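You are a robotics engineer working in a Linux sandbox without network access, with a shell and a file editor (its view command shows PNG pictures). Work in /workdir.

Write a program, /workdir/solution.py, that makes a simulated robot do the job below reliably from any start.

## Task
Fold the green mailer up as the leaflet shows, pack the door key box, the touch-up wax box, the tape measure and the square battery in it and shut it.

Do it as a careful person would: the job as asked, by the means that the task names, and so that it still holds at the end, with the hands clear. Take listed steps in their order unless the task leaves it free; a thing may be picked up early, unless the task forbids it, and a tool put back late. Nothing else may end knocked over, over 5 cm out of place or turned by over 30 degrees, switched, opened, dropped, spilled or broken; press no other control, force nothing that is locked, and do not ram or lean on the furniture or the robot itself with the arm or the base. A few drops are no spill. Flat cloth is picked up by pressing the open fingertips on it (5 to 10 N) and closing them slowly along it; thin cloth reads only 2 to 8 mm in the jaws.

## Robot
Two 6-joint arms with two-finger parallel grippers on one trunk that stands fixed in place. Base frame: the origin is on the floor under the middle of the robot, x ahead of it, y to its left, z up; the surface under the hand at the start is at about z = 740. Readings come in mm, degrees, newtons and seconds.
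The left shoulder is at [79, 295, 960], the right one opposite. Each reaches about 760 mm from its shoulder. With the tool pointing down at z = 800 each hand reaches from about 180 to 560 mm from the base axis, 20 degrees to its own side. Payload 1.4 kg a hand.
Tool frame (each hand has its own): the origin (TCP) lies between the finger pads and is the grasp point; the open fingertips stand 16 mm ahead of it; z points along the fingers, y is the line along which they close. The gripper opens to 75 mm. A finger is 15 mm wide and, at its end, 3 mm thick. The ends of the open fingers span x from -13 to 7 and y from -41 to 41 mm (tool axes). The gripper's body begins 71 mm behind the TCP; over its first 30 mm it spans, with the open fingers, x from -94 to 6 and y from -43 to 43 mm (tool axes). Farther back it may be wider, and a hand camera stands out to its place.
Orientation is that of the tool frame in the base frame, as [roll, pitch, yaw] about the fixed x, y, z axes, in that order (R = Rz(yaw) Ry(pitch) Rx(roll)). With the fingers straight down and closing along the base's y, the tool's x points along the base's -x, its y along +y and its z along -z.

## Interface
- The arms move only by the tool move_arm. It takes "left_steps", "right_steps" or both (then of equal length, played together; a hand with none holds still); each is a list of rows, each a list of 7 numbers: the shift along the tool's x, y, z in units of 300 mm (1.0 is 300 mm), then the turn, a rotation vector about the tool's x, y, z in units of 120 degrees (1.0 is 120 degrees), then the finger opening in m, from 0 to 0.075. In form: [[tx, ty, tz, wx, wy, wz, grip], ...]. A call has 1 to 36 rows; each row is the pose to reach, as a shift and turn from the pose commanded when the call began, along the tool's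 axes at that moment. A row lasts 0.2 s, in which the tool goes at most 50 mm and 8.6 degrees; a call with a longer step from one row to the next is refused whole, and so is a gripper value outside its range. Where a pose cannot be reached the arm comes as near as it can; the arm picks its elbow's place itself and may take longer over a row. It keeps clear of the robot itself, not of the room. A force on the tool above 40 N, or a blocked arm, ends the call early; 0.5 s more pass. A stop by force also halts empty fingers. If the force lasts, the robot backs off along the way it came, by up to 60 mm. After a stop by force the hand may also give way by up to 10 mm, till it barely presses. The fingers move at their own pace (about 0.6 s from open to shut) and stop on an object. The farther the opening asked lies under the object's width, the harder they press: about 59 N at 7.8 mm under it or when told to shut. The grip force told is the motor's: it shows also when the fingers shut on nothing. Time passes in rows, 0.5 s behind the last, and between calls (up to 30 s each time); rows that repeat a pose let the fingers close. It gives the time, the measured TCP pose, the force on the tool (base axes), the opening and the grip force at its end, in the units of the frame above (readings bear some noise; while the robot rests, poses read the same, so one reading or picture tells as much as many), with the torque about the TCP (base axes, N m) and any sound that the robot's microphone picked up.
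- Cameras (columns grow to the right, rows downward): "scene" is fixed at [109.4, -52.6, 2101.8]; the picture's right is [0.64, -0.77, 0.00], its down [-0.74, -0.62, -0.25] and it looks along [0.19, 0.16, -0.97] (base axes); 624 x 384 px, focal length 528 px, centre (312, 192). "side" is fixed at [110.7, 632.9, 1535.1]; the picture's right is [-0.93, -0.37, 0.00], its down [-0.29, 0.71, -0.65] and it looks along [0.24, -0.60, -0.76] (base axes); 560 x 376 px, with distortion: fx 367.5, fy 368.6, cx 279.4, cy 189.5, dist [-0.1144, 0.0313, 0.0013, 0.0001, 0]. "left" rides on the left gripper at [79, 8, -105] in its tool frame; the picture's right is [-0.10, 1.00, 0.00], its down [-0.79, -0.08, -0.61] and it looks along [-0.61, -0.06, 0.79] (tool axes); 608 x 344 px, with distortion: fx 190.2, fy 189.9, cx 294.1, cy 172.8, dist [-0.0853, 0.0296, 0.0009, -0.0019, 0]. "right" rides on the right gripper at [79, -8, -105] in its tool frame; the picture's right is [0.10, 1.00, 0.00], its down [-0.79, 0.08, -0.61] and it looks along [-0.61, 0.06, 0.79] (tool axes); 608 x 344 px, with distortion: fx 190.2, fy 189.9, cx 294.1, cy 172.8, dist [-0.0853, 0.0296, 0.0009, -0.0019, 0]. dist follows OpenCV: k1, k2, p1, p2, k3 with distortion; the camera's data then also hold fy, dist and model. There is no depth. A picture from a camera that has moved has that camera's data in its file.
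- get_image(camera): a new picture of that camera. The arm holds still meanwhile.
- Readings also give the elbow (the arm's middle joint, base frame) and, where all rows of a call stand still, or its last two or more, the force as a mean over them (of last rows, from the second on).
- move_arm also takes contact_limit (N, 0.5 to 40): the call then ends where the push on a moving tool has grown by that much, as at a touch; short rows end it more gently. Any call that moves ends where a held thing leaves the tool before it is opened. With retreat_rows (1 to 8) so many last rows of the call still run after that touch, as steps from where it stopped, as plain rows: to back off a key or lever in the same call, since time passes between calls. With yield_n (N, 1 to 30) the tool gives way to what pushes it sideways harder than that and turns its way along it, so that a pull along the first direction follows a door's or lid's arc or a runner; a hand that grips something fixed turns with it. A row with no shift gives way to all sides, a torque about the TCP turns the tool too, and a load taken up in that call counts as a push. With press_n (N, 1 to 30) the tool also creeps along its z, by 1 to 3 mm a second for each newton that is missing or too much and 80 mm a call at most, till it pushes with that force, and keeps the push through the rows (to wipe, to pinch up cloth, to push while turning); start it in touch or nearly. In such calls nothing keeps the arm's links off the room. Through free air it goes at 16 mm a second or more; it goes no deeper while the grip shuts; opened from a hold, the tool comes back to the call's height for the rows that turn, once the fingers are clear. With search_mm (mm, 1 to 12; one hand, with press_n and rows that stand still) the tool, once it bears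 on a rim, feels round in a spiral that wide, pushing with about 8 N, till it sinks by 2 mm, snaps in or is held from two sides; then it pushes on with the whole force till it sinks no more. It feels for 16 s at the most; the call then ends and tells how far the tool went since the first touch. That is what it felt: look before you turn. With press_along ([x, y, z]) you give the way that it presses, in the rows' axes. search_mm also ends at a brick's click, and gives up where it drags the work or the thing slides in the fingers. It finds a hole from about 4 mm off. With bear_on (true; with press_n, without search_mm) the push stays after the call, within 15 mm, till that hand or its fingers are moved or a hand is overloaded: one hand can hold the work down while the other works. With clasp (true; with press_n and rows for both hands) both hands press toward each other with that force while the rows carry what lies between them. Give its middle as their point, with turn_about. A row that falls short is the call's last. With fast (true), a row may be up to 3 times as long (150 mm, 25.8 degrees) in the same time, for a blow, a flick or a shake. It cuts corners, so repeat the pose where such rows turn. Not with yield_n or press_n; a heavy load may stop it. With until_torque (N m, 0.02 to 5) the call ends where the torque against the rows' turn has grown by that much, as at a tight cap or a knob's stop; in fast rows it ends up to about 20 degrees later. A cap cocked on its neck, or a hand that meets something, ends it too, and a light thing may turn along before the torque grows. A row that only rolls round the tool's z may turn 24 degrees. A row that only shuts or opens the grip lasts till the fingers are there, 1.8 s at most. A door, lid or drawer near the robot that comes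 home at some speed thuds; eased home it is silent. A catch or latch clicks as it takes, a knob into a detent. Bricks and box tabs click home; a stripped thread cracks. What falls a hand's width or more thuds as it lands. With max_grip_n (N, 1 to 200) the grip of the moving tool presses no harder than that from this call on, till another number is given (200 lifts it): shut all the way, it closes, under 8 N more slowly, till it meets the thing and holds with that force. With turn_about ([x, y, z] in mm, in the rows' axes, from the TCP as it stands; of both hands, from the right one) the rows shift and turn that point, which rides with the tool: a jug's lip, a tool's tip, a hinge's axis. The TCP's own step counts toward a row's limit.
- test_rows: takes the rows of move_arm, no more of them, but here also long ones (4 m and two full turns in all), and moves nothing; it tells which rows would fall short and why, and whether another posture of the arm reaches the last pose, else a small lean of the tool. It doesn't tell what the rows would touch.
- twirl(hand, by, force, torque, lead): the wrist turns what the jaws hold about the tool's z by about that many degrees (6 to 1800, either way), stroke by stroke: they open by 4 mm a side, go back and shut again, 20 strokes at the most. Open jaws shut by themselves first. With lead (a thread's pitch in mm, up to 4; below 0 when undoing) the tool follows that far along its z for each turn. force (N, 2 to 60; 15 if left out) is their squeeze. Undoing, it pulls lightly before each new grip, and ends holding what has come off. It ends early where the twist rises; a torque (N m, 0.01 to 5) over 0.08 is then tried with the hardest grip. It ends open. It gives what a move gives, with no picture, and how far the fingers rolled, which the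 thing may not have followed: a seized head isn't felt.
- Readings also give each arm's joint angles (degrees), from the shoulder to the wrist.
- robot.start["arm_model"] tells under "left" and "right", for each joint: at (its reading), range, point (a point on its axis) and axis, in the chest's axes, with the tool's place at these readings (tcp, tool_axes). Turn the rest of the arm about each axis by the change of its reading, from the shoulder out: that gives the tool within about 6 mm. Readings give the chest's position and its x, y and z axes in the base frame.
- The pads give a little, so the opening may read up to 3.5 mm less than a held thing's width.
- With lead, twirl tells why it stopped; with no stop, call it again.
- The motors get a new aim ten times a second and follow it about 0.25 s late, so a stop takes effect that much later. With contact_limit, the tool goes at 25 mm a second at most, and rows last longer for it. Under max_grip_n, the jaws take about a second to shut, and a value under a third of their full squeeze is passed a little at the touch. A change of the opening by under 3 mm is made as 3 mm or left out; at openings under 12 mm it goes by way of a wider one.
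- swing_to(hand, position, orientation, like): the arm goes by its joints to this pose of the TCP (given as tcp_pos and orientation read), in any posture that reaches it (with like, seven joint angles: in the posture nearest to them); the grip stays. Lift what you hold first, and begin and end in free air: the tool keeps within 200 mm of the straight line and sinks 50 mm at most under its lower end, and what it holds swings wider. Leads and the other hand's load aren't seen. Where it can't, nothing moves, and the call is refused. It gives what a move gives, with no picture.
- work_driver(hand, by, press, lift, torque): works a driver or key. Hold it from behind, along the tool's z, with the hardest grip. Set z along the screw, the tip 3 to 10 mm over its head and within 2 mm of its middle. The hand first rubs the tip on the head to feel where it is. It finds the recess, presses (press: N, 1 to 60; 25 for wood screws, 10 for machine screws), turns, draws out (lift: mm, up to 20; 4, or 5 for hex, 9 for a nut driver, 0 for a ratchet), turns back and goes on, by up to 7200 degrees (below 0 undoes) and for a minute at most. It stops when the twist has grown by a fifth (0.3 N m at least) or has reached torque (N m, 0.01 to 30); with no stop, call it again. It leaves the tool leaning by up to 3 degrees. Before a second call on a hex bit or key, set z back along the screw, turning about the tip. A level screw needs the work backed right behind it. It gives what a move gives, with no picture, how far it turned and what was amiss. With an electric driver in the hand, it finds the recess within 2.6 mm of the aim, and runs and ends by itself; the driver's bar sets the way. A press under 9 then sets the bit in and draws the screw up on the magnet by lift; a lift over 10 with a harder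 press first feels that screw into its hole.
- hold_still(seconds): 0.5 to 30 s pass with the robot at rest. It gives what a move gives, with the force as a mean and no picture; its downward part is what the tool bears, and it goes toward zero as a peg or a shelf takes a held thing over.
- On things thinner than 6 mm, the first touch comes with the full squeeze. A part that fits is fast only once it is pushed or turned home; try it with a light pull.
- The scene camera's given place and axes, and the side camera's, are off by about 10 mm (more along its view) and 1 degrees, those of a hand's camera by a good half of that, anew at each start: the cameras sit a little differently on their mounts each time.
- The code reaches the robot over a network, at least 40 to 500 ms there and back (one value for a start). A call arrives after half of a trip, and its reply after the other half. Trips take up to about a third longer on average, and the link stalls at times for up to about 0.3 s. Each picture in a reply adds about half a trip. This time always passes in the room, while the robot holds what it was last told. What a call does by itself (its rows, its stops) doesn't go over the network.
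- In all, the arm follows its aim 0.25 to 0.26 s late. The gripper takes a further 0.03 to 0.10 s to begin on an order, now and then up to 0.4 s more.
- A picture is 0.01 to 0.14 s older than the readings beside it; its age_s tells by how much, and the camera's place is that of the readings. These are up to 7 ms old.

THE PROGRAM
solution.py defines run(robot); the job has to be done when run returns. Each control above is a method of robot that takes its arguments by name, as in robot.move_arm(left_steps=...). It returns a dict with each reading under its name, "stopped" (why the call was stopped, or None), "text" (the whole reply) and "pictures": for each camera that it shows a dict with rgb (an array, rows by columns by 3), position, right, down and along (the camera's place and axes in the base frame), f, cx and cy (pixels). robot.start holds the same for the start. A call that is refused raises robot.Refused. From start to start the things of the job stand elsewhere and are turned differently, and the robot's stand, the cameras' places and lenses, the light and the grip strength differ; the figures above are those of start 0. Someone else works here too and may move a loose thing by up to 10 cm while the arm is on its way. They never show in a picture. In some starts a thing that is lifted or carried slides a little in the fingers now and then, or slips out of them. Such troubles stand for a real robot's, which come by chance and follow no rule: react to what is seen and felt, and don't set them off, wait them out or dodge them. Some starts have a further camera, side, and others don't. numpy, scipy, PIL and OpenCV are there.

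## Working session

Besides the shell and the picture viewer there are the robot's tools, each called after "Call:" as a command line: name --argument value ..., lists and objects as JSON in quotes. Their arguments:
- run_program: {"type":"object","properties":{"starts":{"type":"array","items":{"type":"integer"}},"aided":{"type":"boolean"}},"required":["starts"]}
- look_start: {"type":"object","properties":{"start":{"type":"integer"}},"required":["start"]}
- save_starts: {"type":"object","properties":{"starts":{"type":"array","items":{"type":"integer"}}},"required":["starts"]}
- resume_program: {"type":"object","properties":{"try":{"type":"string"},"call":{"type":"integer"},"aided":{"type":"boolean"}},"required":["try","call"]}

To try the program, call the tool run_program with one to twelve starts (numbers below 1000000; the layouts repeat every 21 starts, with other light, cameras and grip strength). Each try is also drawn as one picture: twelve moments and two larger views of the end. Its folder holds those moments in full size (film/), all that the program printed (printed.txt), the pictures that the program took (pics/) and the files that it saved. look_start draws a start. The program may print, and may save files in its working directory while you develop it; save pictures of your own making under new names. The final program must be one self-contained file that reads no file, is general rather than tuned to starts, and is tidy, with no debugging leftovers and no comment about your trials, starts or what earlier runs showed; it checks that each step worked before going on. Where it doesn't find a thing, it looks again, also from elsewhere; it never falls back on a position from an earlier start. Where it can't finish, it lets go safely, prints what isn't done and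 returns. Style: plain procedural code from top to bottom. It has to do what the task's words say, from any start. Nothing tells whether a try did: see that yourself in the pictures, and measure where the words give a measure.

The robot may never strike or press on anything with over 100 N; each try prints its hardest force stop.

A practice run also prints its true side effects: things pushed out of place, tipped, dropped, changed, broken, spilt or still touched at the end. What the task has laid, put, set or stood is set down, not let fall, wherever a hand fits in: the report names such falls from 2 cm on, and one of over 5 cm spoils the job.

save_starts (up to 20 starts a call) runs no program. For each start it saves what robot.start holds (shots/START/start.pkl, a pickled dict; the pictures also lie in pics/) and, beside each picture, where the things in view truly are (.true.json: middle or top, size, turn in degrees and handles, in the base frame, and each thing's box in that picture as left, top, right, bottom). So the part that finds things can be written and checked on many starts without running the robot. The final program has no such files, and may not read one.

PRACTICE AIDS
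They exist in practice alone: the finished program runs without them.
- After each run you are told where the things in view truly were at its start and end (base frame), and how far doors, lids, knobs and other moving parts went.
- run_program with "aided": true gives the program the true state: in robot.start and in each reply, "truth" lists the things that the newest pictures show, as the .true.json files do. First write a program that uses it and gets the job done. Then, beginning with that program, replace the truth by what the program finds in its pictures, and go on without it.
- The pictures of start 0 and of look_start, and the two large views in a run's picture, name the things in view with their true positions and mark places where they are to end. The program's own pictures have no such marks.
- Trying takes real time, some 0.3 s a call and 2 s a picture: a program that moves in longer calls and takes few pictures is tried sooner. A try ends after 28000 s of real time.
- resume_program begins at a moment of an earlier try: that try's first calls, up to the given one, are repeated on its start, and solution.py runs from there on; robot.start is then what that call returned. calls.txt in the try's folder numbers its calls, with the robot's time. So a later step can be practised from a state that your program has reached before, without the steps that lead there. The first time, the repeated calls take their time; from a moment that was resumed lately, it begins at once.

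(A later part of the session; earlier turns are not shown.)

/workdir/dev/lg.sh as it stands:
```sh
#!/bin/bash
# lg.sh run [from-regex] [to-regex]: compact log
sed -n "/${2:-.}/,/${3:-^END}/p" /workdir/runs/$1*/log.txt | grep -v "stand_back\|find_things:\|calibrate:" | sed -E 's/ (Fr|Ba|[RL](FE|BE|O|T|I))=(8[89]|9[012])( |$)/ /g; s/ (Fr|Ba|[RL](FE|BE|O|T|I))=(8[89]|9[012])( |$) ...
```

```bash
cd /workdir; W=150 dev/lg.sh 048_start15 "ATTEMPT turning the m" "ATTEMPT packing" | grep -v "take_front\|release_front\|slide_to"
```

```text
ATTEMPT turning the mailer call 277 t574
278 t578 turn_mailer:2 l(-15,-379,159) w75 F(-5,0,1) box(392,1,-170) Fr=81 Ba=79
279 t582 turn_mailer:3 r(10,-48,173) w60 F(-7,-5,2) box(392,1,-170) Fr=81 Ba=79
280 t584 turn_mailer:4 r(33,-69,81) w60 F(0,0,2) box(392,1,-170) Fr=81 Ba=79
282 t586 turn_mailer:6 r(25,-62,36) w60 F(0,-1,3) box(392,1,-170) Fr=81 Ba=79
283 t587 turn_mailer:7 r(25,-61,34) w2 F(-6,-7,0) box(392,1,-170) Fr=83 Ba=79
285 t594 turn_mailer:10 r(30,-57,33) w50 F(-3,6,-3) box(400,-8,-89) Fr=81 Ba=78
286 t595 turn_mailer:11 r(27,-61,99) w50 F(1,0,-3) box(400,-8,-89) Fr=81 Ba=78
SURVEY 290 (401,-8,-90) err [ 0.8  0.1 -0.8] Fr=84 Ba=80 cpu 2.1
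ATTEMPT turning the left ears in call 290 t601
SURVEY 299 (396,-3,-90) err [-1.9 -0.3 -0.2] Fr=85/83 Ba=81/76 cpu 0.6
300 t622 fold_ear:6 l(-182,82,73) w0 F(0,-1,3) box(398,-3,-90) Fr=83 Ba=76
301 t623 fold_ear:7 l(-110,82,24) w0 F(0,0,3) box(398,-3,-90) Fr=83 Ba=76
303 t634 fold_ear:8 l(-51,52,38) w0 F(-2,-4,3) box(397,-2,-90) Fr=83 Ba=60 LBE=154
304 t637 fold_ear:9 l(-176,31,49) w0 F(2,-4,0) box(397,-2,-90) Fr=83 
305 t639 fold_ear:6 l(-182,-84,73) w0 F(-1,3,-2) box(397,-2,-90) Fr=83 Ba=62
306 t640 fold_ear:7 l(-108,-89,26) w0 F(-1,-3,2) box(398,-2,-90) Fr=83 Ba=62 
308 t650 fold_ear:8 l(-53,-47,30) w0 F(0,6,-1) box(400,-4,-91) Fr=83 Ba=62 LFE=172 
309 t653 fold_ear:9 l(-173,-26,45) w0 F(1,-1,-4) box(400,-4,-91) Fr=83 Ba=62 LFE=98 
SURVEY 312 (399,-3,-92) err [-1.4  1.  -0.3] Fr=81/83 Ba=64/62 LFE=89/98 LBE=95/88 cpu 1.2
ATTEMPT turning the right ears in call 312 t658
SURVEY 319 (401,-2,-91) err [ 0.4  0.7 -0.1] Fr=85 Ba=63 LFE=89/98 LBE=95/88 cpu 1.1
SURVEY 328 (394,3,-89) err [-1.9  1.2 -0.1] Fr=86/84 Ba=68/64 LFE=89/98 LBE=95/88 cpu 0.5
329 t688 fold_ear:6 r(181,86,73) w0 F(0,0,2) box(396,1,-89) Fr=83 LFE=98 
330 t689 fold_ear:7 r(109,85,28) w0 F(-1,1,3) box(396,1,-89) Fr=83 Ba=64 LFE=98 
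332 t700 fold_ear:8 r(51,56,39) w0 F(3,-4,3) box(396,1,-89) Fr=83 Ba=58 LFE=98 RBE=154 
333 t703 fold_ear:9 r(175,34,49) w0 F(-1,-4,2) box(396,1,-89) Fr=83 LFE=98 
334 t705 fold_ear:6 r(179,-83,73) w0 F(1,3,-2) box(396,1,-89) Fr=83 Ba=61 LFE=98 
335 t706 fold_ear:7 r(109,-84,25) w0 F(1,-3,3) box(396,1,-89) Fr=83 LFE=98 
337 t716 fold_ear:8 r(52,-47,28) w0 F(0,6,-1) box(397,1,-88) Fr=83 Ba=61 RFE=172 LFE=98 
338 t719 fold_ear:9 r(174,-21,44) w0 F(0,0,-4) box(397,1,-88) Fr=83 RFE=98 LFE=98 
SURVEY 341 (396,3,-89) err [-1.2  1.2 -0.5] Fr=83/83 Ba=62/61 RFE=102/98 LFE=89/98 RBE=86/88 LBE=95/88 cpu 1.2
ATTEMPT closing the right side wall call 341 t723
342 t727 roll:3 r(202,-5,110) w0 F(0,-1,2) box(397,1,-88) Fr=83 Ba=61 RFE=98 LFE=98 
343 t730 right_back_wall:3 r(72,86,38) w0 F(1,1,2) box(397,1,-88) Fr=83 Ba=65 LFE=98 
344 t733 right_back_wall:4 r(73,57,37) w0 F(0,9,-2) box(396,0,-89)^3/3 Fr=86 Ba=93 RFE=98 LFE=98 
345 t735 right_back_wall:5 r(75,91,39) w0 F(1,-4,5) box(396,0,-89) Fr=83 Ba=81 LFE=98 
346 t737 right_back_wall:6 r(195,-2,49) w0 F(3,5,-3) box(396,0,-89) Fr=83 Ba=81 LFE=98 
347 t739 get_under_flap:4 l(-45,-53,68) w2 F(0,-1,-4) r(239,-26,25) w0 F(-2,0,2) box(396,1,-88)^16/15 Fr=72 Ba=77 RFE=98 LFE=98 
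348 t741 get_under_flap:5 r(198,-26,5) w0 F(1,0,3) box(393,5,-87)^15/15 Fr=73 Ba=76 RFE=98 LFE=98 
349 t745 get_under_flap:6 l(-52,-58,36) w2 F(-1,-1,13) r(167,-12,41) w0 F(5,5,-3) box(395,8,-87) RFE=98 LFE=98 RO=19 RT=12 RI=10
351 t757 crease_wall_top:4 r(64,-3,61) w0 F(1,-3,13) box(395,10,-87) RFE=98 LFE=98 RBE=103 RT=72 RI=14
352 t760 crease_wall_top:5 r(148,0,61) w0 F(-3,-4,2) box(395,10,-87) RFE=98 LFE=98 RO=51 RT=40 RI=6
353 t764 right_back_wall:3 r(74,85,35) w0 F(0,2,0) box(395,9,-87) Ba=76 LFE=98 RO=51 RT=40 RI=6
354 t767 right_back_wall:4 r(75,58,36) w0 F(1,8,-3) box(392,7,-89)^4/4 Ba=80 LFE=98 RO=52 RT=40 RI=6
355 t769 right_back_wall:5 r(75,90,40) w0 F(1,-6,5) box(392,7,-89) Ba=79 LFE=98 RO=51 RT=40 RI=6
356 t771 right_back_wall:6 r(198,0,50) w0 F(3,5,-3) box(392,7,-89) Ba=79 LFE=98 RO=51 RT=40 RI=6
357 t772 roll_side_wall:2 r(161,-12,57) w0 F(1,4,-3) box(392,7,-89) RFE=98 LFE=98 RO=51 RT=40 RI=6
358 t775 roll_side_wall:6 r(112,-10,81) w40 F(1,4,-3) box(393,7,-89) RFE=98 LFE=98 RO=60 RT=40 RI=6
359 t776 roll_side_wall:6 r(85,-8,68) w66 F(2,1,2) box(393,7,-89) RFE=98 LFE=98 RO=73 RT=52 RI=8
360 t778 roll_side_wall:6 r(66,-9,49) w72 F(2,2,3) box(393,7,-89) RFE=98 LFE=98 RO=82 RT=67 RI=12
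361 t779 roll_side_wall:6 r(62,-5,44) w64 F(-2,4,-2) box(393,7,-89) RFE=98 LFE=98 RBE=96 RT=71 RI=17
362 t781 roll_side_wall:6 r(62,-1,37) w54 F(0,-1,-3) box(393,7,-89) RFE=98 LFE=98 RBE=95 RT=76 RI=35
363 t783 roll_side_wall:6 r(64,-1,33) w42 F(1,-4,4) box(393,7,-89) Ba=80 RFE=98 LFE=98 RT=76 RI=54
364 t785 roll_side_wall:6 r(70,0,30) w29 F(3,-3,3) box(393,7,-89) LFE=98 RT=71 RI=81
365 t786 roll_side_wall:6 r(73,0,28) w19/2 F(3,-5,3) box(393,7,-89) LFE=98 RT=72 RI=93
366 t787 roll_side_wall:6 r(77,0,28) w9 F(4,-3,5) box(393,7,-89) LFE=98 RT=70 RI=110
367 t788 seat_side_wall:5 r(76,0,36) w18 F(-5,4,0) box(393,7,-89) LFE=98 RT=65 RI=97
368 t790 seat_side_wall:6 r(79,0,36) w10 F(-7,4,0) box(393,7,-89) LFE=98 RT=70 RI=109
369 t792 seat_side_wall:8 r(78,-4,33) w10 F(8,-3,9) box(393,6,-89) LFE=98 RT=73 RI=107
370 t794 seat_side_wall:8 r(78,-3,33) w14 F(10,-4,10) box(394,7,-88) LFE=98 RT=77 RI=104
371 t796 seat_side_wall:9 r(78,-4,34) w20 F(-7,4,-2) box(394,7,-88) LFE=98 RT=67 RI=102
372 t797 seat_side_wall:5 r(77,-3,46) w17 F(-5,4,-1) box(394,7,-88) LFE=98 RT=64 RI=94
373 t798 seat_side_wall:6 r(80,-4,45) w10 F(-6,1,0) box(394,6,-88) LFE=98 RT=70 RI=108
374 t801 seat_side_wall:8 r(78,-6,43) w10 F(7,-4,7) box(394,6,-88) LFE=98 RT=78 RI=102
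375 t802 seat_side_wall:8 r(78,-6,43) w12 F(7,-2,8) box(394,6,-88) LFE=98 RT=80 RI=100 heard: click, click
376 t804 seat_side_wall:9 r(84,-4,42) w20 F(-6,3,-2) box(394,6,-88) LFE=98 RT=77 RI=102
377 t805 seat_side_wall:10 r(84,-3,43) w24 F(-4,5,-2) box(394,6,-88) LFE=98 RT=77 RI=102
378 t806 seat_side_wall:11 r(102,-6,102) w30 F(-2,4,0) box(394,6,-88) LFE=98 RT=77 RI=102
379 t809 press_side_wall:3 r(66,-4,73) w0 F(2,-3,3) box(394,6,-88) LFE=98 RT=77 RI=102
380 t813 press_side_wall:4 r(67,1,59) w0 F(0,2,14) box(394,6,-88) LFE=98 RT=77 RI=102
381 t816 press_side_wall:5 r(168,-14,113) w0 F(-1,0,-3) box(394,6,-88) LFE=98 RT=77
SURVEY 384 (394,7,-89) err [-0.3  1.9 -0.8] Fr=83/88 Ba=87/88 RFE=102/90 LFE=89/98 RBE=86 LBE=95/88 RT=95 RI=93/102 cpu 1.2
ATTEMPT closing the left side wall call 384 t819
SURVEY 391 (401,2,-90) err [-0.1  0.1 -0.4] Fr=102 Ba=87 RFE=90/90 RBE=90/90 LBE=95 RO=90/90 RT=90/77 RI=90/102 cpu 1.0
SURVEY 400 (415,8,-89) err [-4.2  3.5 -0.5] Fr=79/91 Ba=97/89 RFE=90/90 LFE=89/98 RBE=90/90 LBE=95 RO=90/90 RT=90/77 RI=90/102 cpu 0.7
401 t847 roll:3 l(-201,-8,109) w0 F(0,0,2) box(419,3,-88)^8/8 RBE=90 RT=77 RI=102
402 t849 get_under_flap:4 r(45,-54,68) w2 F(0,0,-3) l(-240,-28,27) w0 F(0,0,2) box(415,-1,-88)^19/2 RBE=90 RT=77 RI=102
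403 t851 get_under_flap:5 l(-199,-28,5) w0 F(0,-1,2) box(413,-5,-88)^17/3 RBE=90 RT=77 RI=102
404 t855 get_under_flap:6 r(45,-52,46) w2 F(4,-4,20) l(-169,-14,42) w0 F(-7,4,-4) box(422,0,-89) LFE=98 LO=19 RT=77 LT=12 RI=102 LI=10
406 t867 crease_wall_top:4 l(-65,-6,60) w0 F(-2,-3,15) box(422,-1,-89) LFE=98 RT=77 LT=87 RI=102
407 t870 crease_wall_top:5 l(-148,-5,61) w0 F(3,-4,2) box(422,-1,-89) LFE=98 LO=51 RT=77 LT=49 RI=102
408 t872 roll_side_wall:2 l(-160,-4,60) w0 F(4,-4,2) box(422,-1,-89) LFE=98 LO=51 RT=77 LT=49 RI=102
409 t874 roll_side_wall:6 l(-113,-13,81) w40 F(-2,5,-4) box(422,-1,-89) LFE=98 LO=56 RT=77 LT=49 RI=102
410 t876 roll_side_wall:6 l(-85,-13,67) w66 F(-2,-1,3) box(422,-1,-89) LFE=98 LO=67 RT=77 LT=64 RI=102 LI=3
411 t877 roll_side_wall:6 l(-65,-11,50) w72 F(0,2,-1) box(422,-1,-89) LFE=98 LO=79 RT=77 LT=76 RI=102 LI=5
412 t879 roll_side_wall:6 l(-61,-8,43) w64 F(1,3,-2) box(422,-1,-89) LFE=98 RT=77 LT=82 RI=102 LI=6
413 t880 roll_side_wall:6 l(-61,-6,37) w54 F(0,0,-3) box(422,-1,-89) LFE=98 RT=77 LT=98 RI=102 LI=8
414 t882 roll_side_wall:6 l(-64,-4,33) w43 F(-2,-3,2) box(422,0,-89) LFE=95 RT=77 LT=99 RI=102 LI=26
415 t884 roll_side_wall:6 l(-69,-3,31) w28 F(-3,-5,1) box(422,0,-89) LBE=89 RT=77 LT=98 RI=102 LI=50
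417 t887 roll_side_wall:6 l(-72,-3,30) w18 F(-3,-2,4) box(422,0,-89) LBE=89 RT=77 LT=98 RI=102 LI=63
418 t888 roll_side_wall:6 l(-72,-3,29) w18 F(-6,-5,4) box(422,0,-89) LBE=89 RT=77 LT=98 RI=102 LI=63
419 t889 seat_side_wall:5 l(-75,-2,32) w19/7 F(6,6,-4) box(422,0,-89) LBE=89 RT=77 LT=97 RI=102 LI=64
420 t891 seat_side_wall:6 l(-75,-2,32) w18 F(5,6,-6) box(422,0,-89) LBE=89 RT=77 LT=95 RI=102 LI=66
421 t893 seat_side_wall:8 l(-74,-6,32) w18 F(-9,-4,8) box(422,1,-89) LFE=94 LBE=95 RT=77 RI=102 LI=73
422 t895 seat_side_wall:8 l(-80,-4,32) w14 F(-7,-1,9) box(423,1,-89) LBE=90 RT=77 LT=75 RI=102 LI=105
423 t897 seat_side_wall:9 l(-83,-10,30) w20 F(5,4,-2) box(422,1,-89) LBE=90 RT=77 LT=82 RI=102 LI=97 heard: click, click
424 t898 seat_side_wall:10 l(-85,-8,31) w24 F(5,4,-2) box(422,1,-89) LBE=90 RT=77 LT=82 RI=102 LI=97
425 t899 seat_side_wall:11 l(-104,-12,101) w30 F(3,3,1) box(422,1,-89)^3/2 RO=90 RT=77 LT=82 RI=102 LI=97
426 t902 press_side_wall:3 l(-67,-9,70) w0 F(-1,-3,3) box(422,2,-89)^3/2 LBE=90 RT=77 LT=82 RI=102 LI=97
427 t905 press_side_wall:4 l(-68,-2,60) w0 F(2,1,16) box(423,2,-89) LBE=90 RT=77 LT=87 RI=102 
428 t909 press_side_wall:5 l(-170,-17,110) w0 F(1,0,-3) box(422,2,-89) RBE=90 RT=77 RI=102
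SURVEY 433 (423,4,-89) err [-0.4  1.9 -0.1] Fr=79/89 Ba=89/90 Li=4/0 RFE=90/90 LFE=89/90 RBE=90/90 LBE=95 RO=90/90 RT=90/77 RI=90/102 cpu 1.1
SURVEY 442 (424,4,-89) err [ 0.   1.1 -0.1] RFE=90/90 LFE=90/90 RO=90/90 LO=90/90 RT=90/77 LT=90/88 LI=90/92 cpu 1.0
THING door key box [389.3 346.7   1. ] true [ 388.8  346.4 -179.2] [748.   0.] in box [-342.8  -30.8]
THING touch-up wax box [512.  344.3   9.9] true [509.8 346.9  10.8] [748.   0.] in box [-338.9   91.8]
THING tape measure [ 504.  -344.    63.4] true [ 513.9 -345.1  175.8] [748.   0.] in box [349.3  75.3]
THING square battery [ 392.3 -344.7    0. ] true [ 395.9 -345.6 -178.2] [748.   0.] in box [348.5 -36.3]
ATTEMPT packing the door key box call 448 t942
```

```bash
cd /workdir && wc -l src/*.py && cat src/a_core.py src/b_model.py
```

```text
  300 src/a_core.py
   84 src/b_model.py
  342 src/c_see.py
  102 src/c_things.py
  395 src/d_fold.py
  164 src/e_pack.py
  191 src/f_run.py
 1578 total
"""Fold the green mailer up, pack the four things in it and shut it.

Lengths are in mm, angles in degrees, poses are 4 x 4 matrices. The box frame has its origin under the middle of the
mailer's base, u toward the right side wall and v toward the lid. A step that goes wrong raises RuntimeError.
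"""
import re
from itertools import product

import cv2
import numpy as np
from scipy.spatial.transform import Rotation

HANDS = ('left', 'right')
X, Y, Z = np.eye(3)
TABLE = 740.0
S = {}  # all that the program knows at the moment


def expect(condition, trouble):
    if not condition:
        raise RuntimeError(trouble)


# ---------------------------------------------------------------- geometry

def sin(degrees):
    return np.sin(np.radians(degrees))


def cos(degrees):
    return np.cos(np.radians(degrees))


def wrapped(degrees):
    return (degrees + 180) % 360 - 180


def unit(vector):
    return np.asarray(vector, float) / (np.linalg.norm(vector) + 1e-12)


def rot(axis, degrees=1.0):
    return cv2.Rodrigues(np.radians(degrees * np.asarray(axis, float)))[0]


def turn_of(T):
    return Rotation.from_matrix(T[:3, :3]).as_rotvec(degrees=True)


def aim(z, x):
    """The orientation with this z axis whose x axis comes nearest to x."""
    z = unit(z)
    x = unit(x - z * np.dot(x, z))
    return np.column_stack([x, np.cross(z, x), z])


def frame(R, p):
    T = np.eye(4)
    T[:3, :3], T[:3, 3] = R, p
    return T


def inv(T):
    return frame(T[:3, :3].T, -T[:3, :3].T @ T[:3, 3])


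def apply(T, points):
    return np.asarray(points, float) @ T[:3, :3].T + T[:3, 3]


def shifted(T, by):
    return frame(T[:3, :3], T[:3, 3] + by)


def nudged(T, by):
    return frame(rot(by[3:]) @ T[:3, :3], T[:3, 3] + by[:3])


def blend(A, B, share):
    return frame(A[:3, :3] @ rot(turn_of(inv(A) @ B), share), A[:3, 3] + share * (B[:3, 3] - A[:3, 3]))


def on_table(place):
    """The frame of a place on the table, given as x, y and yaw."""
    return frame(rot(Z, place[2]), [place[0], place[1], TABLE])


def between(table, value):
    return [np.interp(value, table[:, 0], column) for column in table.T]


def solve(residuals, x, centre, sigma, scale, rounds):
    """Robust Gauss-Newton fit with a Gaussian prior. Gives the estimate and its covariance."""
    prior = 1 / np.asarray(sigma, float) ** 2
    for _ in range(rounds):
        r = residuals(x)
        J = np.array([(residuals(x + 0.01 * e) - r) / 0.01 for e in np.eye(len(x))]).T
        weight = 1 / (scale ** 2 + r ** 2)
        cover = np.linalg.inv(J.T @ (J * weight[:, None]) + np.diag(prior))
        x = x - cover @ (J.T @ (weight * r) + prior * (x - centre))
    return x, cover


# ---------------------------------------------------------------- the arms

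LOWEST = np.array([-148, -88, 2, -88, 2, -118])
HIGHEST = np.array([173, 118, 175, 88, 178, 118])
STIFFNESS = np.array([80, 80, 80, 10, 10, 10])  # N m per radian
TIP = np.array([2, 0, 13.5])  # between the fingertips, in the tool frame

# The readings' errors: six joint offsets, the shoulder's place, two sags under gravity, the tool's place and turn.
ERROR_SIGMA = np.array([1.0, 2, 2.5, 3, 2, 1.5, 4, 4, 4, 1.0, 1.5, 0.7, 0.5, 0.7, 0.3, 0.3, 0.3])


def other(hand):
    return HANDS[1 - HANDS.index(hand)]


def side_of(hand):
    return 1 if hand == 'left' else -1


def links(hand, q):
    """The frames of the upper arm, the forearm, the wrist and the tool at these joint angles."""
    s = side_of(hand)
    upper = frame(rot(Z, -s * q[0]), [60, 300 * s, 960]) @ frame(rot(Y, q[1]), 20 * X)
    fore = upper @ frame(rot(Y, q[2] - 90), 264 * Z)
    wrist = fore @ frame(rot(Y, q[3]), [245, 0, 60])
    flange = wrist @ frame(rot(Z, s * (q[4] - 90)) @ rot(X, -s * q[5]), 74 * X)
    return upper, fore, wrist, flange @ frame(rot(Y, 90), [166.3, 0, -44])


def pose_for(hand, q):
    return links(hand, q)[-1]


def joints_for(hand, T):
    s = side_of(hand)
    wrist = apply(T, [-44, 0, -166.3]) - [60, 300 * s, 960]
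    bearing = np.arctan2(wrist[1], wrist[0])
    L = rot(Z, -np.degrees(bearing)) @ T[:3, :3]
    pitch = np.arctan2(-L[2, 2], L[0, 2])
    out, up = np.hypot(*wrist[:2]) - 20 - 74 * np.cos(pitch), wrist[2] + 74 * np.sin(pitch)
    bend = np.arccos(np.clip((out ** 2 + up ** 2 - 264 ** 2 - 252.2 ** 2) / (2 * 264 * 252.2), -1, 1))
    upper = np.arctan2(out, up) - np.arctan2(252.2 * np.sin(bend), 264 + 252.2 * np.cos(bend))
    swing, roll = np.arcsin(np.clip(L[1, 2], -1, 1)), np.arctan2(L[1, 0], L[1, 1])
    return np.degrees([-s * bearing, upper, bend, pitch - upper - bend, s * swing, -s * roll]) + [0, 0, 13.76, 76.24, 90, 0]


def leeway(hand, T):
    """Degrees left at this pose till a joint's end or the stretched elbow."""
    q = joints_for(hand, T)
    return min(np.min(q - LOWEST), np.min(HIGHEST - q), q[2] - 30)


def gravity_share(q):
    upper, fore = sin(q[1]), sin(q[1] + q[2] - 13.76)
    return np.array([0, upper + 0.57 * fore - 1.3, fore - 0.85, 0, 0, 0])


def joint_error(q, error):
    return error[:6] + gravity_share(q) * np.r_[0, error[9:11], 0, 0, 0]


def true_pose(hand, q, error):
    return shifted(pose_for(hand, q + joint_error(q, error)), error[6:9]) @ nudged(np.eye(4), error[11:])


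def joints_to_read(hand, T):
    """What the joints read when the hand truly stands at this pose."""
    error = S['error'][hand]
    q = joints_for(hand, shifted(T @ inv(nudged(np.eye(4), error[11:])), -error[6:9]))
    return q - joint_error(q - error[:6], error)


def reading(hand):
    R = Rotation.from_euler('xyz', S['reply'][hand + '_orientation'], degrees=True).as_matrix()
    return frame(R, S['reply'][hand + '_tcp_pos'])


def where(hand):
    return true_pose(hand, joints_for(hand, reading(hand)), S['error'][hand])


def width(hand):
    return S['reply'][hand + '_gripper_width']


def pressing(hand, T, force):
    """The pose to ask for so that the fingertips, held up at the pose T, push with this force."""
    q = joints_for(hand, T)
    levers = np.array([apply(pose_for(hand, q + e), TIP) - apply(pose_for(hand, q - e), TIP) for e in np.eye(6)]) / 2
    return pose_for(hand, q + np.degrees(np.degrees(levers @ force) / 1000 / STIFFNESS))


# ---------------------------------------------------------------- moving

def in_rows(last, paths, grips, step, turn):
    """Cut the hands' paths into short rows of pose and opening. A grip is one opening, or one for each pose."""
    rows = {hand: [] for hand in paths}
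    for k in range(max(map(len, paths.values()))):
        goal = {hand: path[min(k, len(path) - 1)] for hand, path in paths.items()}
        moves = [inv(last[hand]) @ goal[hand] for hand in paths]
        count = int(max(max(np.linalg.norm(M[:3, 3]) / step, np.linalg.norm(turn_of(M)) / turn) for M in moves) + 1)
        for hand in paths:
            grip = np.ravel(grips.get(hand, S['grip'][hand]))
            opening = float(grip[min(k, len(grip) - 1)])
            rows[hand] += [(blend(last[hand], goal[hand], (i + 1) / count), opening) for i in range(count)]
        last = goal
    return rows


def play(paths, grips, **options):
    """Send these commanded poses to the robot. If card slips from a pinch and ends the call, go on with the rest."""
    rows = in_rows(S['command'], paths, grips, 48.0, 8.4)
    steps, idle = {}, dict(S['command'])
    for hand in paths:
        moves = [(inv(S['command'][hand]) @ T, opening) for T, opening in rows[hand][:36]]
        steps[hand + '_steps'] = [np.r_[M[:3, 3] / 300, turn_of(M) / 120, opening / 1000].tolist() for M, opening in moves]
        S['command'][hand], S['grip'][hand] = rows[hand][len(moves) - 1]
    reply = S['reply'] = S['robot'].move_arm(**steps, **options)
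    S['clicks'] += reply['text'].count('click')
    count, done = len(rows[hand]), 36
    if 'short by' in reply['text']:
        S['astray'] |= set(paths)
    if reply['stopped']:
        S['command'], S['astray'] = {hand: reading(hand) for hand in HANDS}, set(HANDS)
        slip = re.search(r'row (\d+).*left the tool', reply['stopped'])
        if S['carrying'] or not slip:
            S['goal'] = {hand: where(hand) for hand in HANDS}
            raise RuntimeError(reply['stopped'])
        done = min(int(slip.group(1)), count - 1)
        rows = {hand: rows.get(hand, [(idle[hand], S['grip'][hand])] * count) for hand in HANDS}
    if done < count:
        play({h: [T for T, _ in rows[h][done:]] for h in rows}, {h: [opening for _, opening in rows[h][done:]] for h in rows})


def drive(paths, grips=None, step=25.0, turn=5.0, rest=0, **options):
    """Take the true hands through lists of poses, making up for the joints' errors and friction."""
    commands, openings = {}, {}
    for hand, rows in in_rows(S['goal'], paths, grips or {}, step, turn).items():
        joints = joints_for(hand, reading(hand))
        lead = joints_for(hand, S['command'][hand]) - joints
        commands[hand], openings[hand] = [], []
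        for T, opening in rows + rows[-1:] * rest:
            q = joints_to_read(hand, T)
            friction = np.array([0.3, np.clip(1.15 + 0.9 * gravity_share(q)[1], 0.8, 1.4), 0.65, 0.68, 0.7, 0.76])
            moving = np.abs(q - joints) > 0.08
            lead = np.where(moving, friction * np.sign(q - joints), np.clip(lead, -friction, friction))
            joints = np.where(moving, q, joints)
            commands[hand].append(pose_for(hand, np.clip(joints + lead, LOWEST + 1, HIGHEST - 1)))
            openings[hand].append(opening)
        S['goal'][hand] = paths[hand][-1]
    play(commands, openings, **options)


def move(hand, *poses, grip=None, **options):
    drive({hand: list(poses) or [S['goal'][hand]]}, None if grip is None else {hand: grip}, **options)


def by_joints(hand, *poses):
    """A path from the hand's present goal through these poses, straight in the joints."""
    stops = [joints_for(hand, T) for T in (S['goal'][hand], *poses)]
    return [pose_for(hand, q) for a, b in zip(stops, stops[1:]) for q in np.linspace(a, b, 2 + int(np.abs(b - a).max() / 4.5))[1:]]


def travel(hand, *poses, grip=None):
    move(hand, *by_joints(hand, *poses), grip=grip, step=42, turn=7.5)


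def find_command(hand):
    """Learn where the commanded pose is: free joints come to rest evenly on both sides of it."""
    q, rests = joints_for(hand, S['command'][hand]), []
    for sway in (3, -3):
        play({hand: [pose_for(hand, q + sway)] * 2 + [pose_for(hand, q)] * 2}, {})
        rests.append(joints_for(hand, reading(hand)))
    S['command'][hand] = pose_for(hand, np.mean(rests, 0))
    S['goal'][hand] = where(hand)
    S['astray'].discard(hand)


def upright(hand, point, lean):
    """The pose with the tips at this point of the room, the hand leaning toward its own side and its camera toward the robot."""
    R = aim([0, -side_of(hand) * sin(lean), -cos(lean)], -X)
    return frame(R, point - R @ TIP)


def lookout(hand):
    return upright(hand, [390, 225 * side_of(hand), 965], 30)


def stand_back(*hands):
    """Take the hands to their lookouts, where they are out of the way and their cameras see the mailer."""
    away = [hand for hand in hands if not np.allclose(S['goal'][hand], lookout(hand), atol=0.5)]
    if away:
        drive({hand: by_joints(hand, lookout(hand)) for hand in away}, dict.fromkeys(away, 75), 42, 7.5, rest=1)
    for hand in sorted(S['astray'] & set(hands)):
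        find_command(hand)


# ---------------------------------------------------------------- the shapes of the mailer and of the robot

CARD = 2.9
MIDDLE = np.array([0, 55, 0])  # of the flat blank


def mirrored(points):
    return [(-u, v) for u, v in points[::-1]]


def panels():
    """Each panel of the flat blank: its parent, a point and the axis of its crease, and its corners. The base can tip backward."""
    front = [(0.1, -100.5), (5.5, -102), (9.5, -106), (11, -111.5), (85, -111.5), (85, -54)]
    tuck = [(71.5, 216.5), (71.5, 250), (70, 257), (66, 263), (60, 267), (53, 268)]
    ear = [(85, 57), (130, 57), (133, 60.5), (133, 95), (109, 108), (85, 110.5)]
    wing = [(77, 113), (85, 115), (94, 119.5), (106, 130), (117, 144), (125, 159), (125, 192), (77, 209)]
    table = {'base': ('table', 54 * Y, -X, [(88.3, -54), (88.3, 54), (-88.3, 54), (-88.3, -54)])}
    for name, parent, v, half in (('front', 'base', -54, front), ('back', 'base', 54, [(85, 54), (85, 111.7)]),
                                  ('lid', 'back', 111.7, [(77, 111.7), (77, 216.5)]), ('tuck', 'lid', 216.5, tuck)):
        table[name] = parent, v * Y, np.sign(v) * X, half + mirrored(half)
    for name, parent, u, corners in (
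            ('front ear', 'front', 85, [(u, -v) for u, v in ear[::-1]]), ('back ear', 'back', 85, ear), ('wing', 'lid', 77, wing),
            ('outer', 'base', 88.3, [(88.3, -54.3), (146.3, -54.3), (146.3, 54.3), (88.3, 54.3)]),
            ('top', 'outer', 146.3, [(146.3, -51), (153.2, -51), (153.2, 51), (146.3, 51)]),
            ('inner', 'top', 153.2, [(153.2, -50.5), (207.5, -47.5), (207.5, 47.5), (153.2, 50.5)])):
        for s, side in ((1, 'right '), (-1, 'left ')):
            table[side + name] = parent if parent in table else side + parent, s * u * X, -s * Y, corners if s > 0 else mirrored(corners)
    return table


PANELS = panels()
FOLDS = list(PANELS)


def panel_frames(folds):
    """Where each panel's flat coordinates come to lie in the box frame at these fold angles."""
    frames = {}
    for name in FOLDS:
        parent, crease, axis, _ = PANELS[name]
        R, pivot = rot(axis, folds.get(name, 0.0)), crease + CARD / 2 * Z
        frames[name] = frames.get(parent, np.eye(4)) @ frame(R, pivot - R @ pivot)
    return frames


def rims(spacing=4.5):
    """Points all round each panel: the panel's number, the point and the outward normal."""
    samples = []
    for number, (*_, corners) in enumerate(PANELS.values()):
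        corners = np.pad(np.array(corners, float), ((0, 0), (0, 1)))
        for a, b in zip(corners, np.roll(corners, -1, 0)):
            count = max(1, round(np.linalg.norm(b - a) / spacing))
            samples += [(number, a + (i + 0.5) / count * (b - a), unit(np.cross(b - a, Z))) for i in range(count)]
    return map(np.array, zip(*samples))


RIM_PANEL, RIM_POINT, RIM_NORMAL = rims()


def folded(box, folds, points, numbers=RIM_PANEL):
    """Where these points of the numbered panels are in the room."""
    frames = (box @ np.array(list(panel_frames(folds).values())))[numbers]
    return np.einsum('nij,nj->ni', frames[:, :3, :3], points) + frames[:, :3, 3]


# The outline of a finger as its camera sees it, from the inner face of the jaw.
FINGER = np.array([(-47.1, 1.9, -35.2), (-16.1, -0.2, -0.7), (-3.3, -0.4, 12.8), (5.1, -0.4, 13.4), (8.4, 1.4, 14.5),
                   (7.9, 6.9, -13.9), (8.3, 21.7, -50.3), (11.3, 21.2, -61.0)])

# Balls that fill the upper arm, the forearm, the wrist and the hand: link, centre and radius.
BALLS = np.array([(0, 0, 0, z, 48) for z in range(0, 281, 40)] + [(1, x, 0, 60, 36) for x in range(0, 246, 35)]
                 + [(2, 37, 0, 29, 20), (2, 75, 0, 0, 30), (2, 75, 0, 40, 30), (2, 77, 0, 83, 34), (3, -44, 0, -160, 30), (3, -44, 0, -120, 28)]
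                 + [(3, x, y, -84, 18) for x in (-9, -45, -80) for y in (-28, 0, 28)]
                 + [(3, 10, 0, -120, 11), (3, 32, 0, -120, 11), (3, 54, 0, -118, 11), (3, 82, 0, -116, 19)], float)
FINGER_BALLS = np.array([(1, 2, 7, 7), (-6, 3, -12, 12), (-12, 7, -35, 18), (-8, 10, -55, 15), (-40, 6, -55, 15), (-72, 6, -62, 15)], float)


def bulk(hand, T, opening):
    """Centres and radii of the balls that fill an arm with its hand at this pose."""
    frames = links(hand, joints_for(hand, T))
    jaw = FINGER_BALLS[:, :3] + opening / 2 * Y
    centres = [apply(frames[int(ball[0])], ball[1:4]) for ball in BALLS]
    return np.vstack([centres, apply(T, jaw), apply(T, jaw * [1, -1, 1])]), np.r_[BALLS[:, 4], FINGER_BALLS[:, 3], FINGER_BALLS[:, 3]]
```

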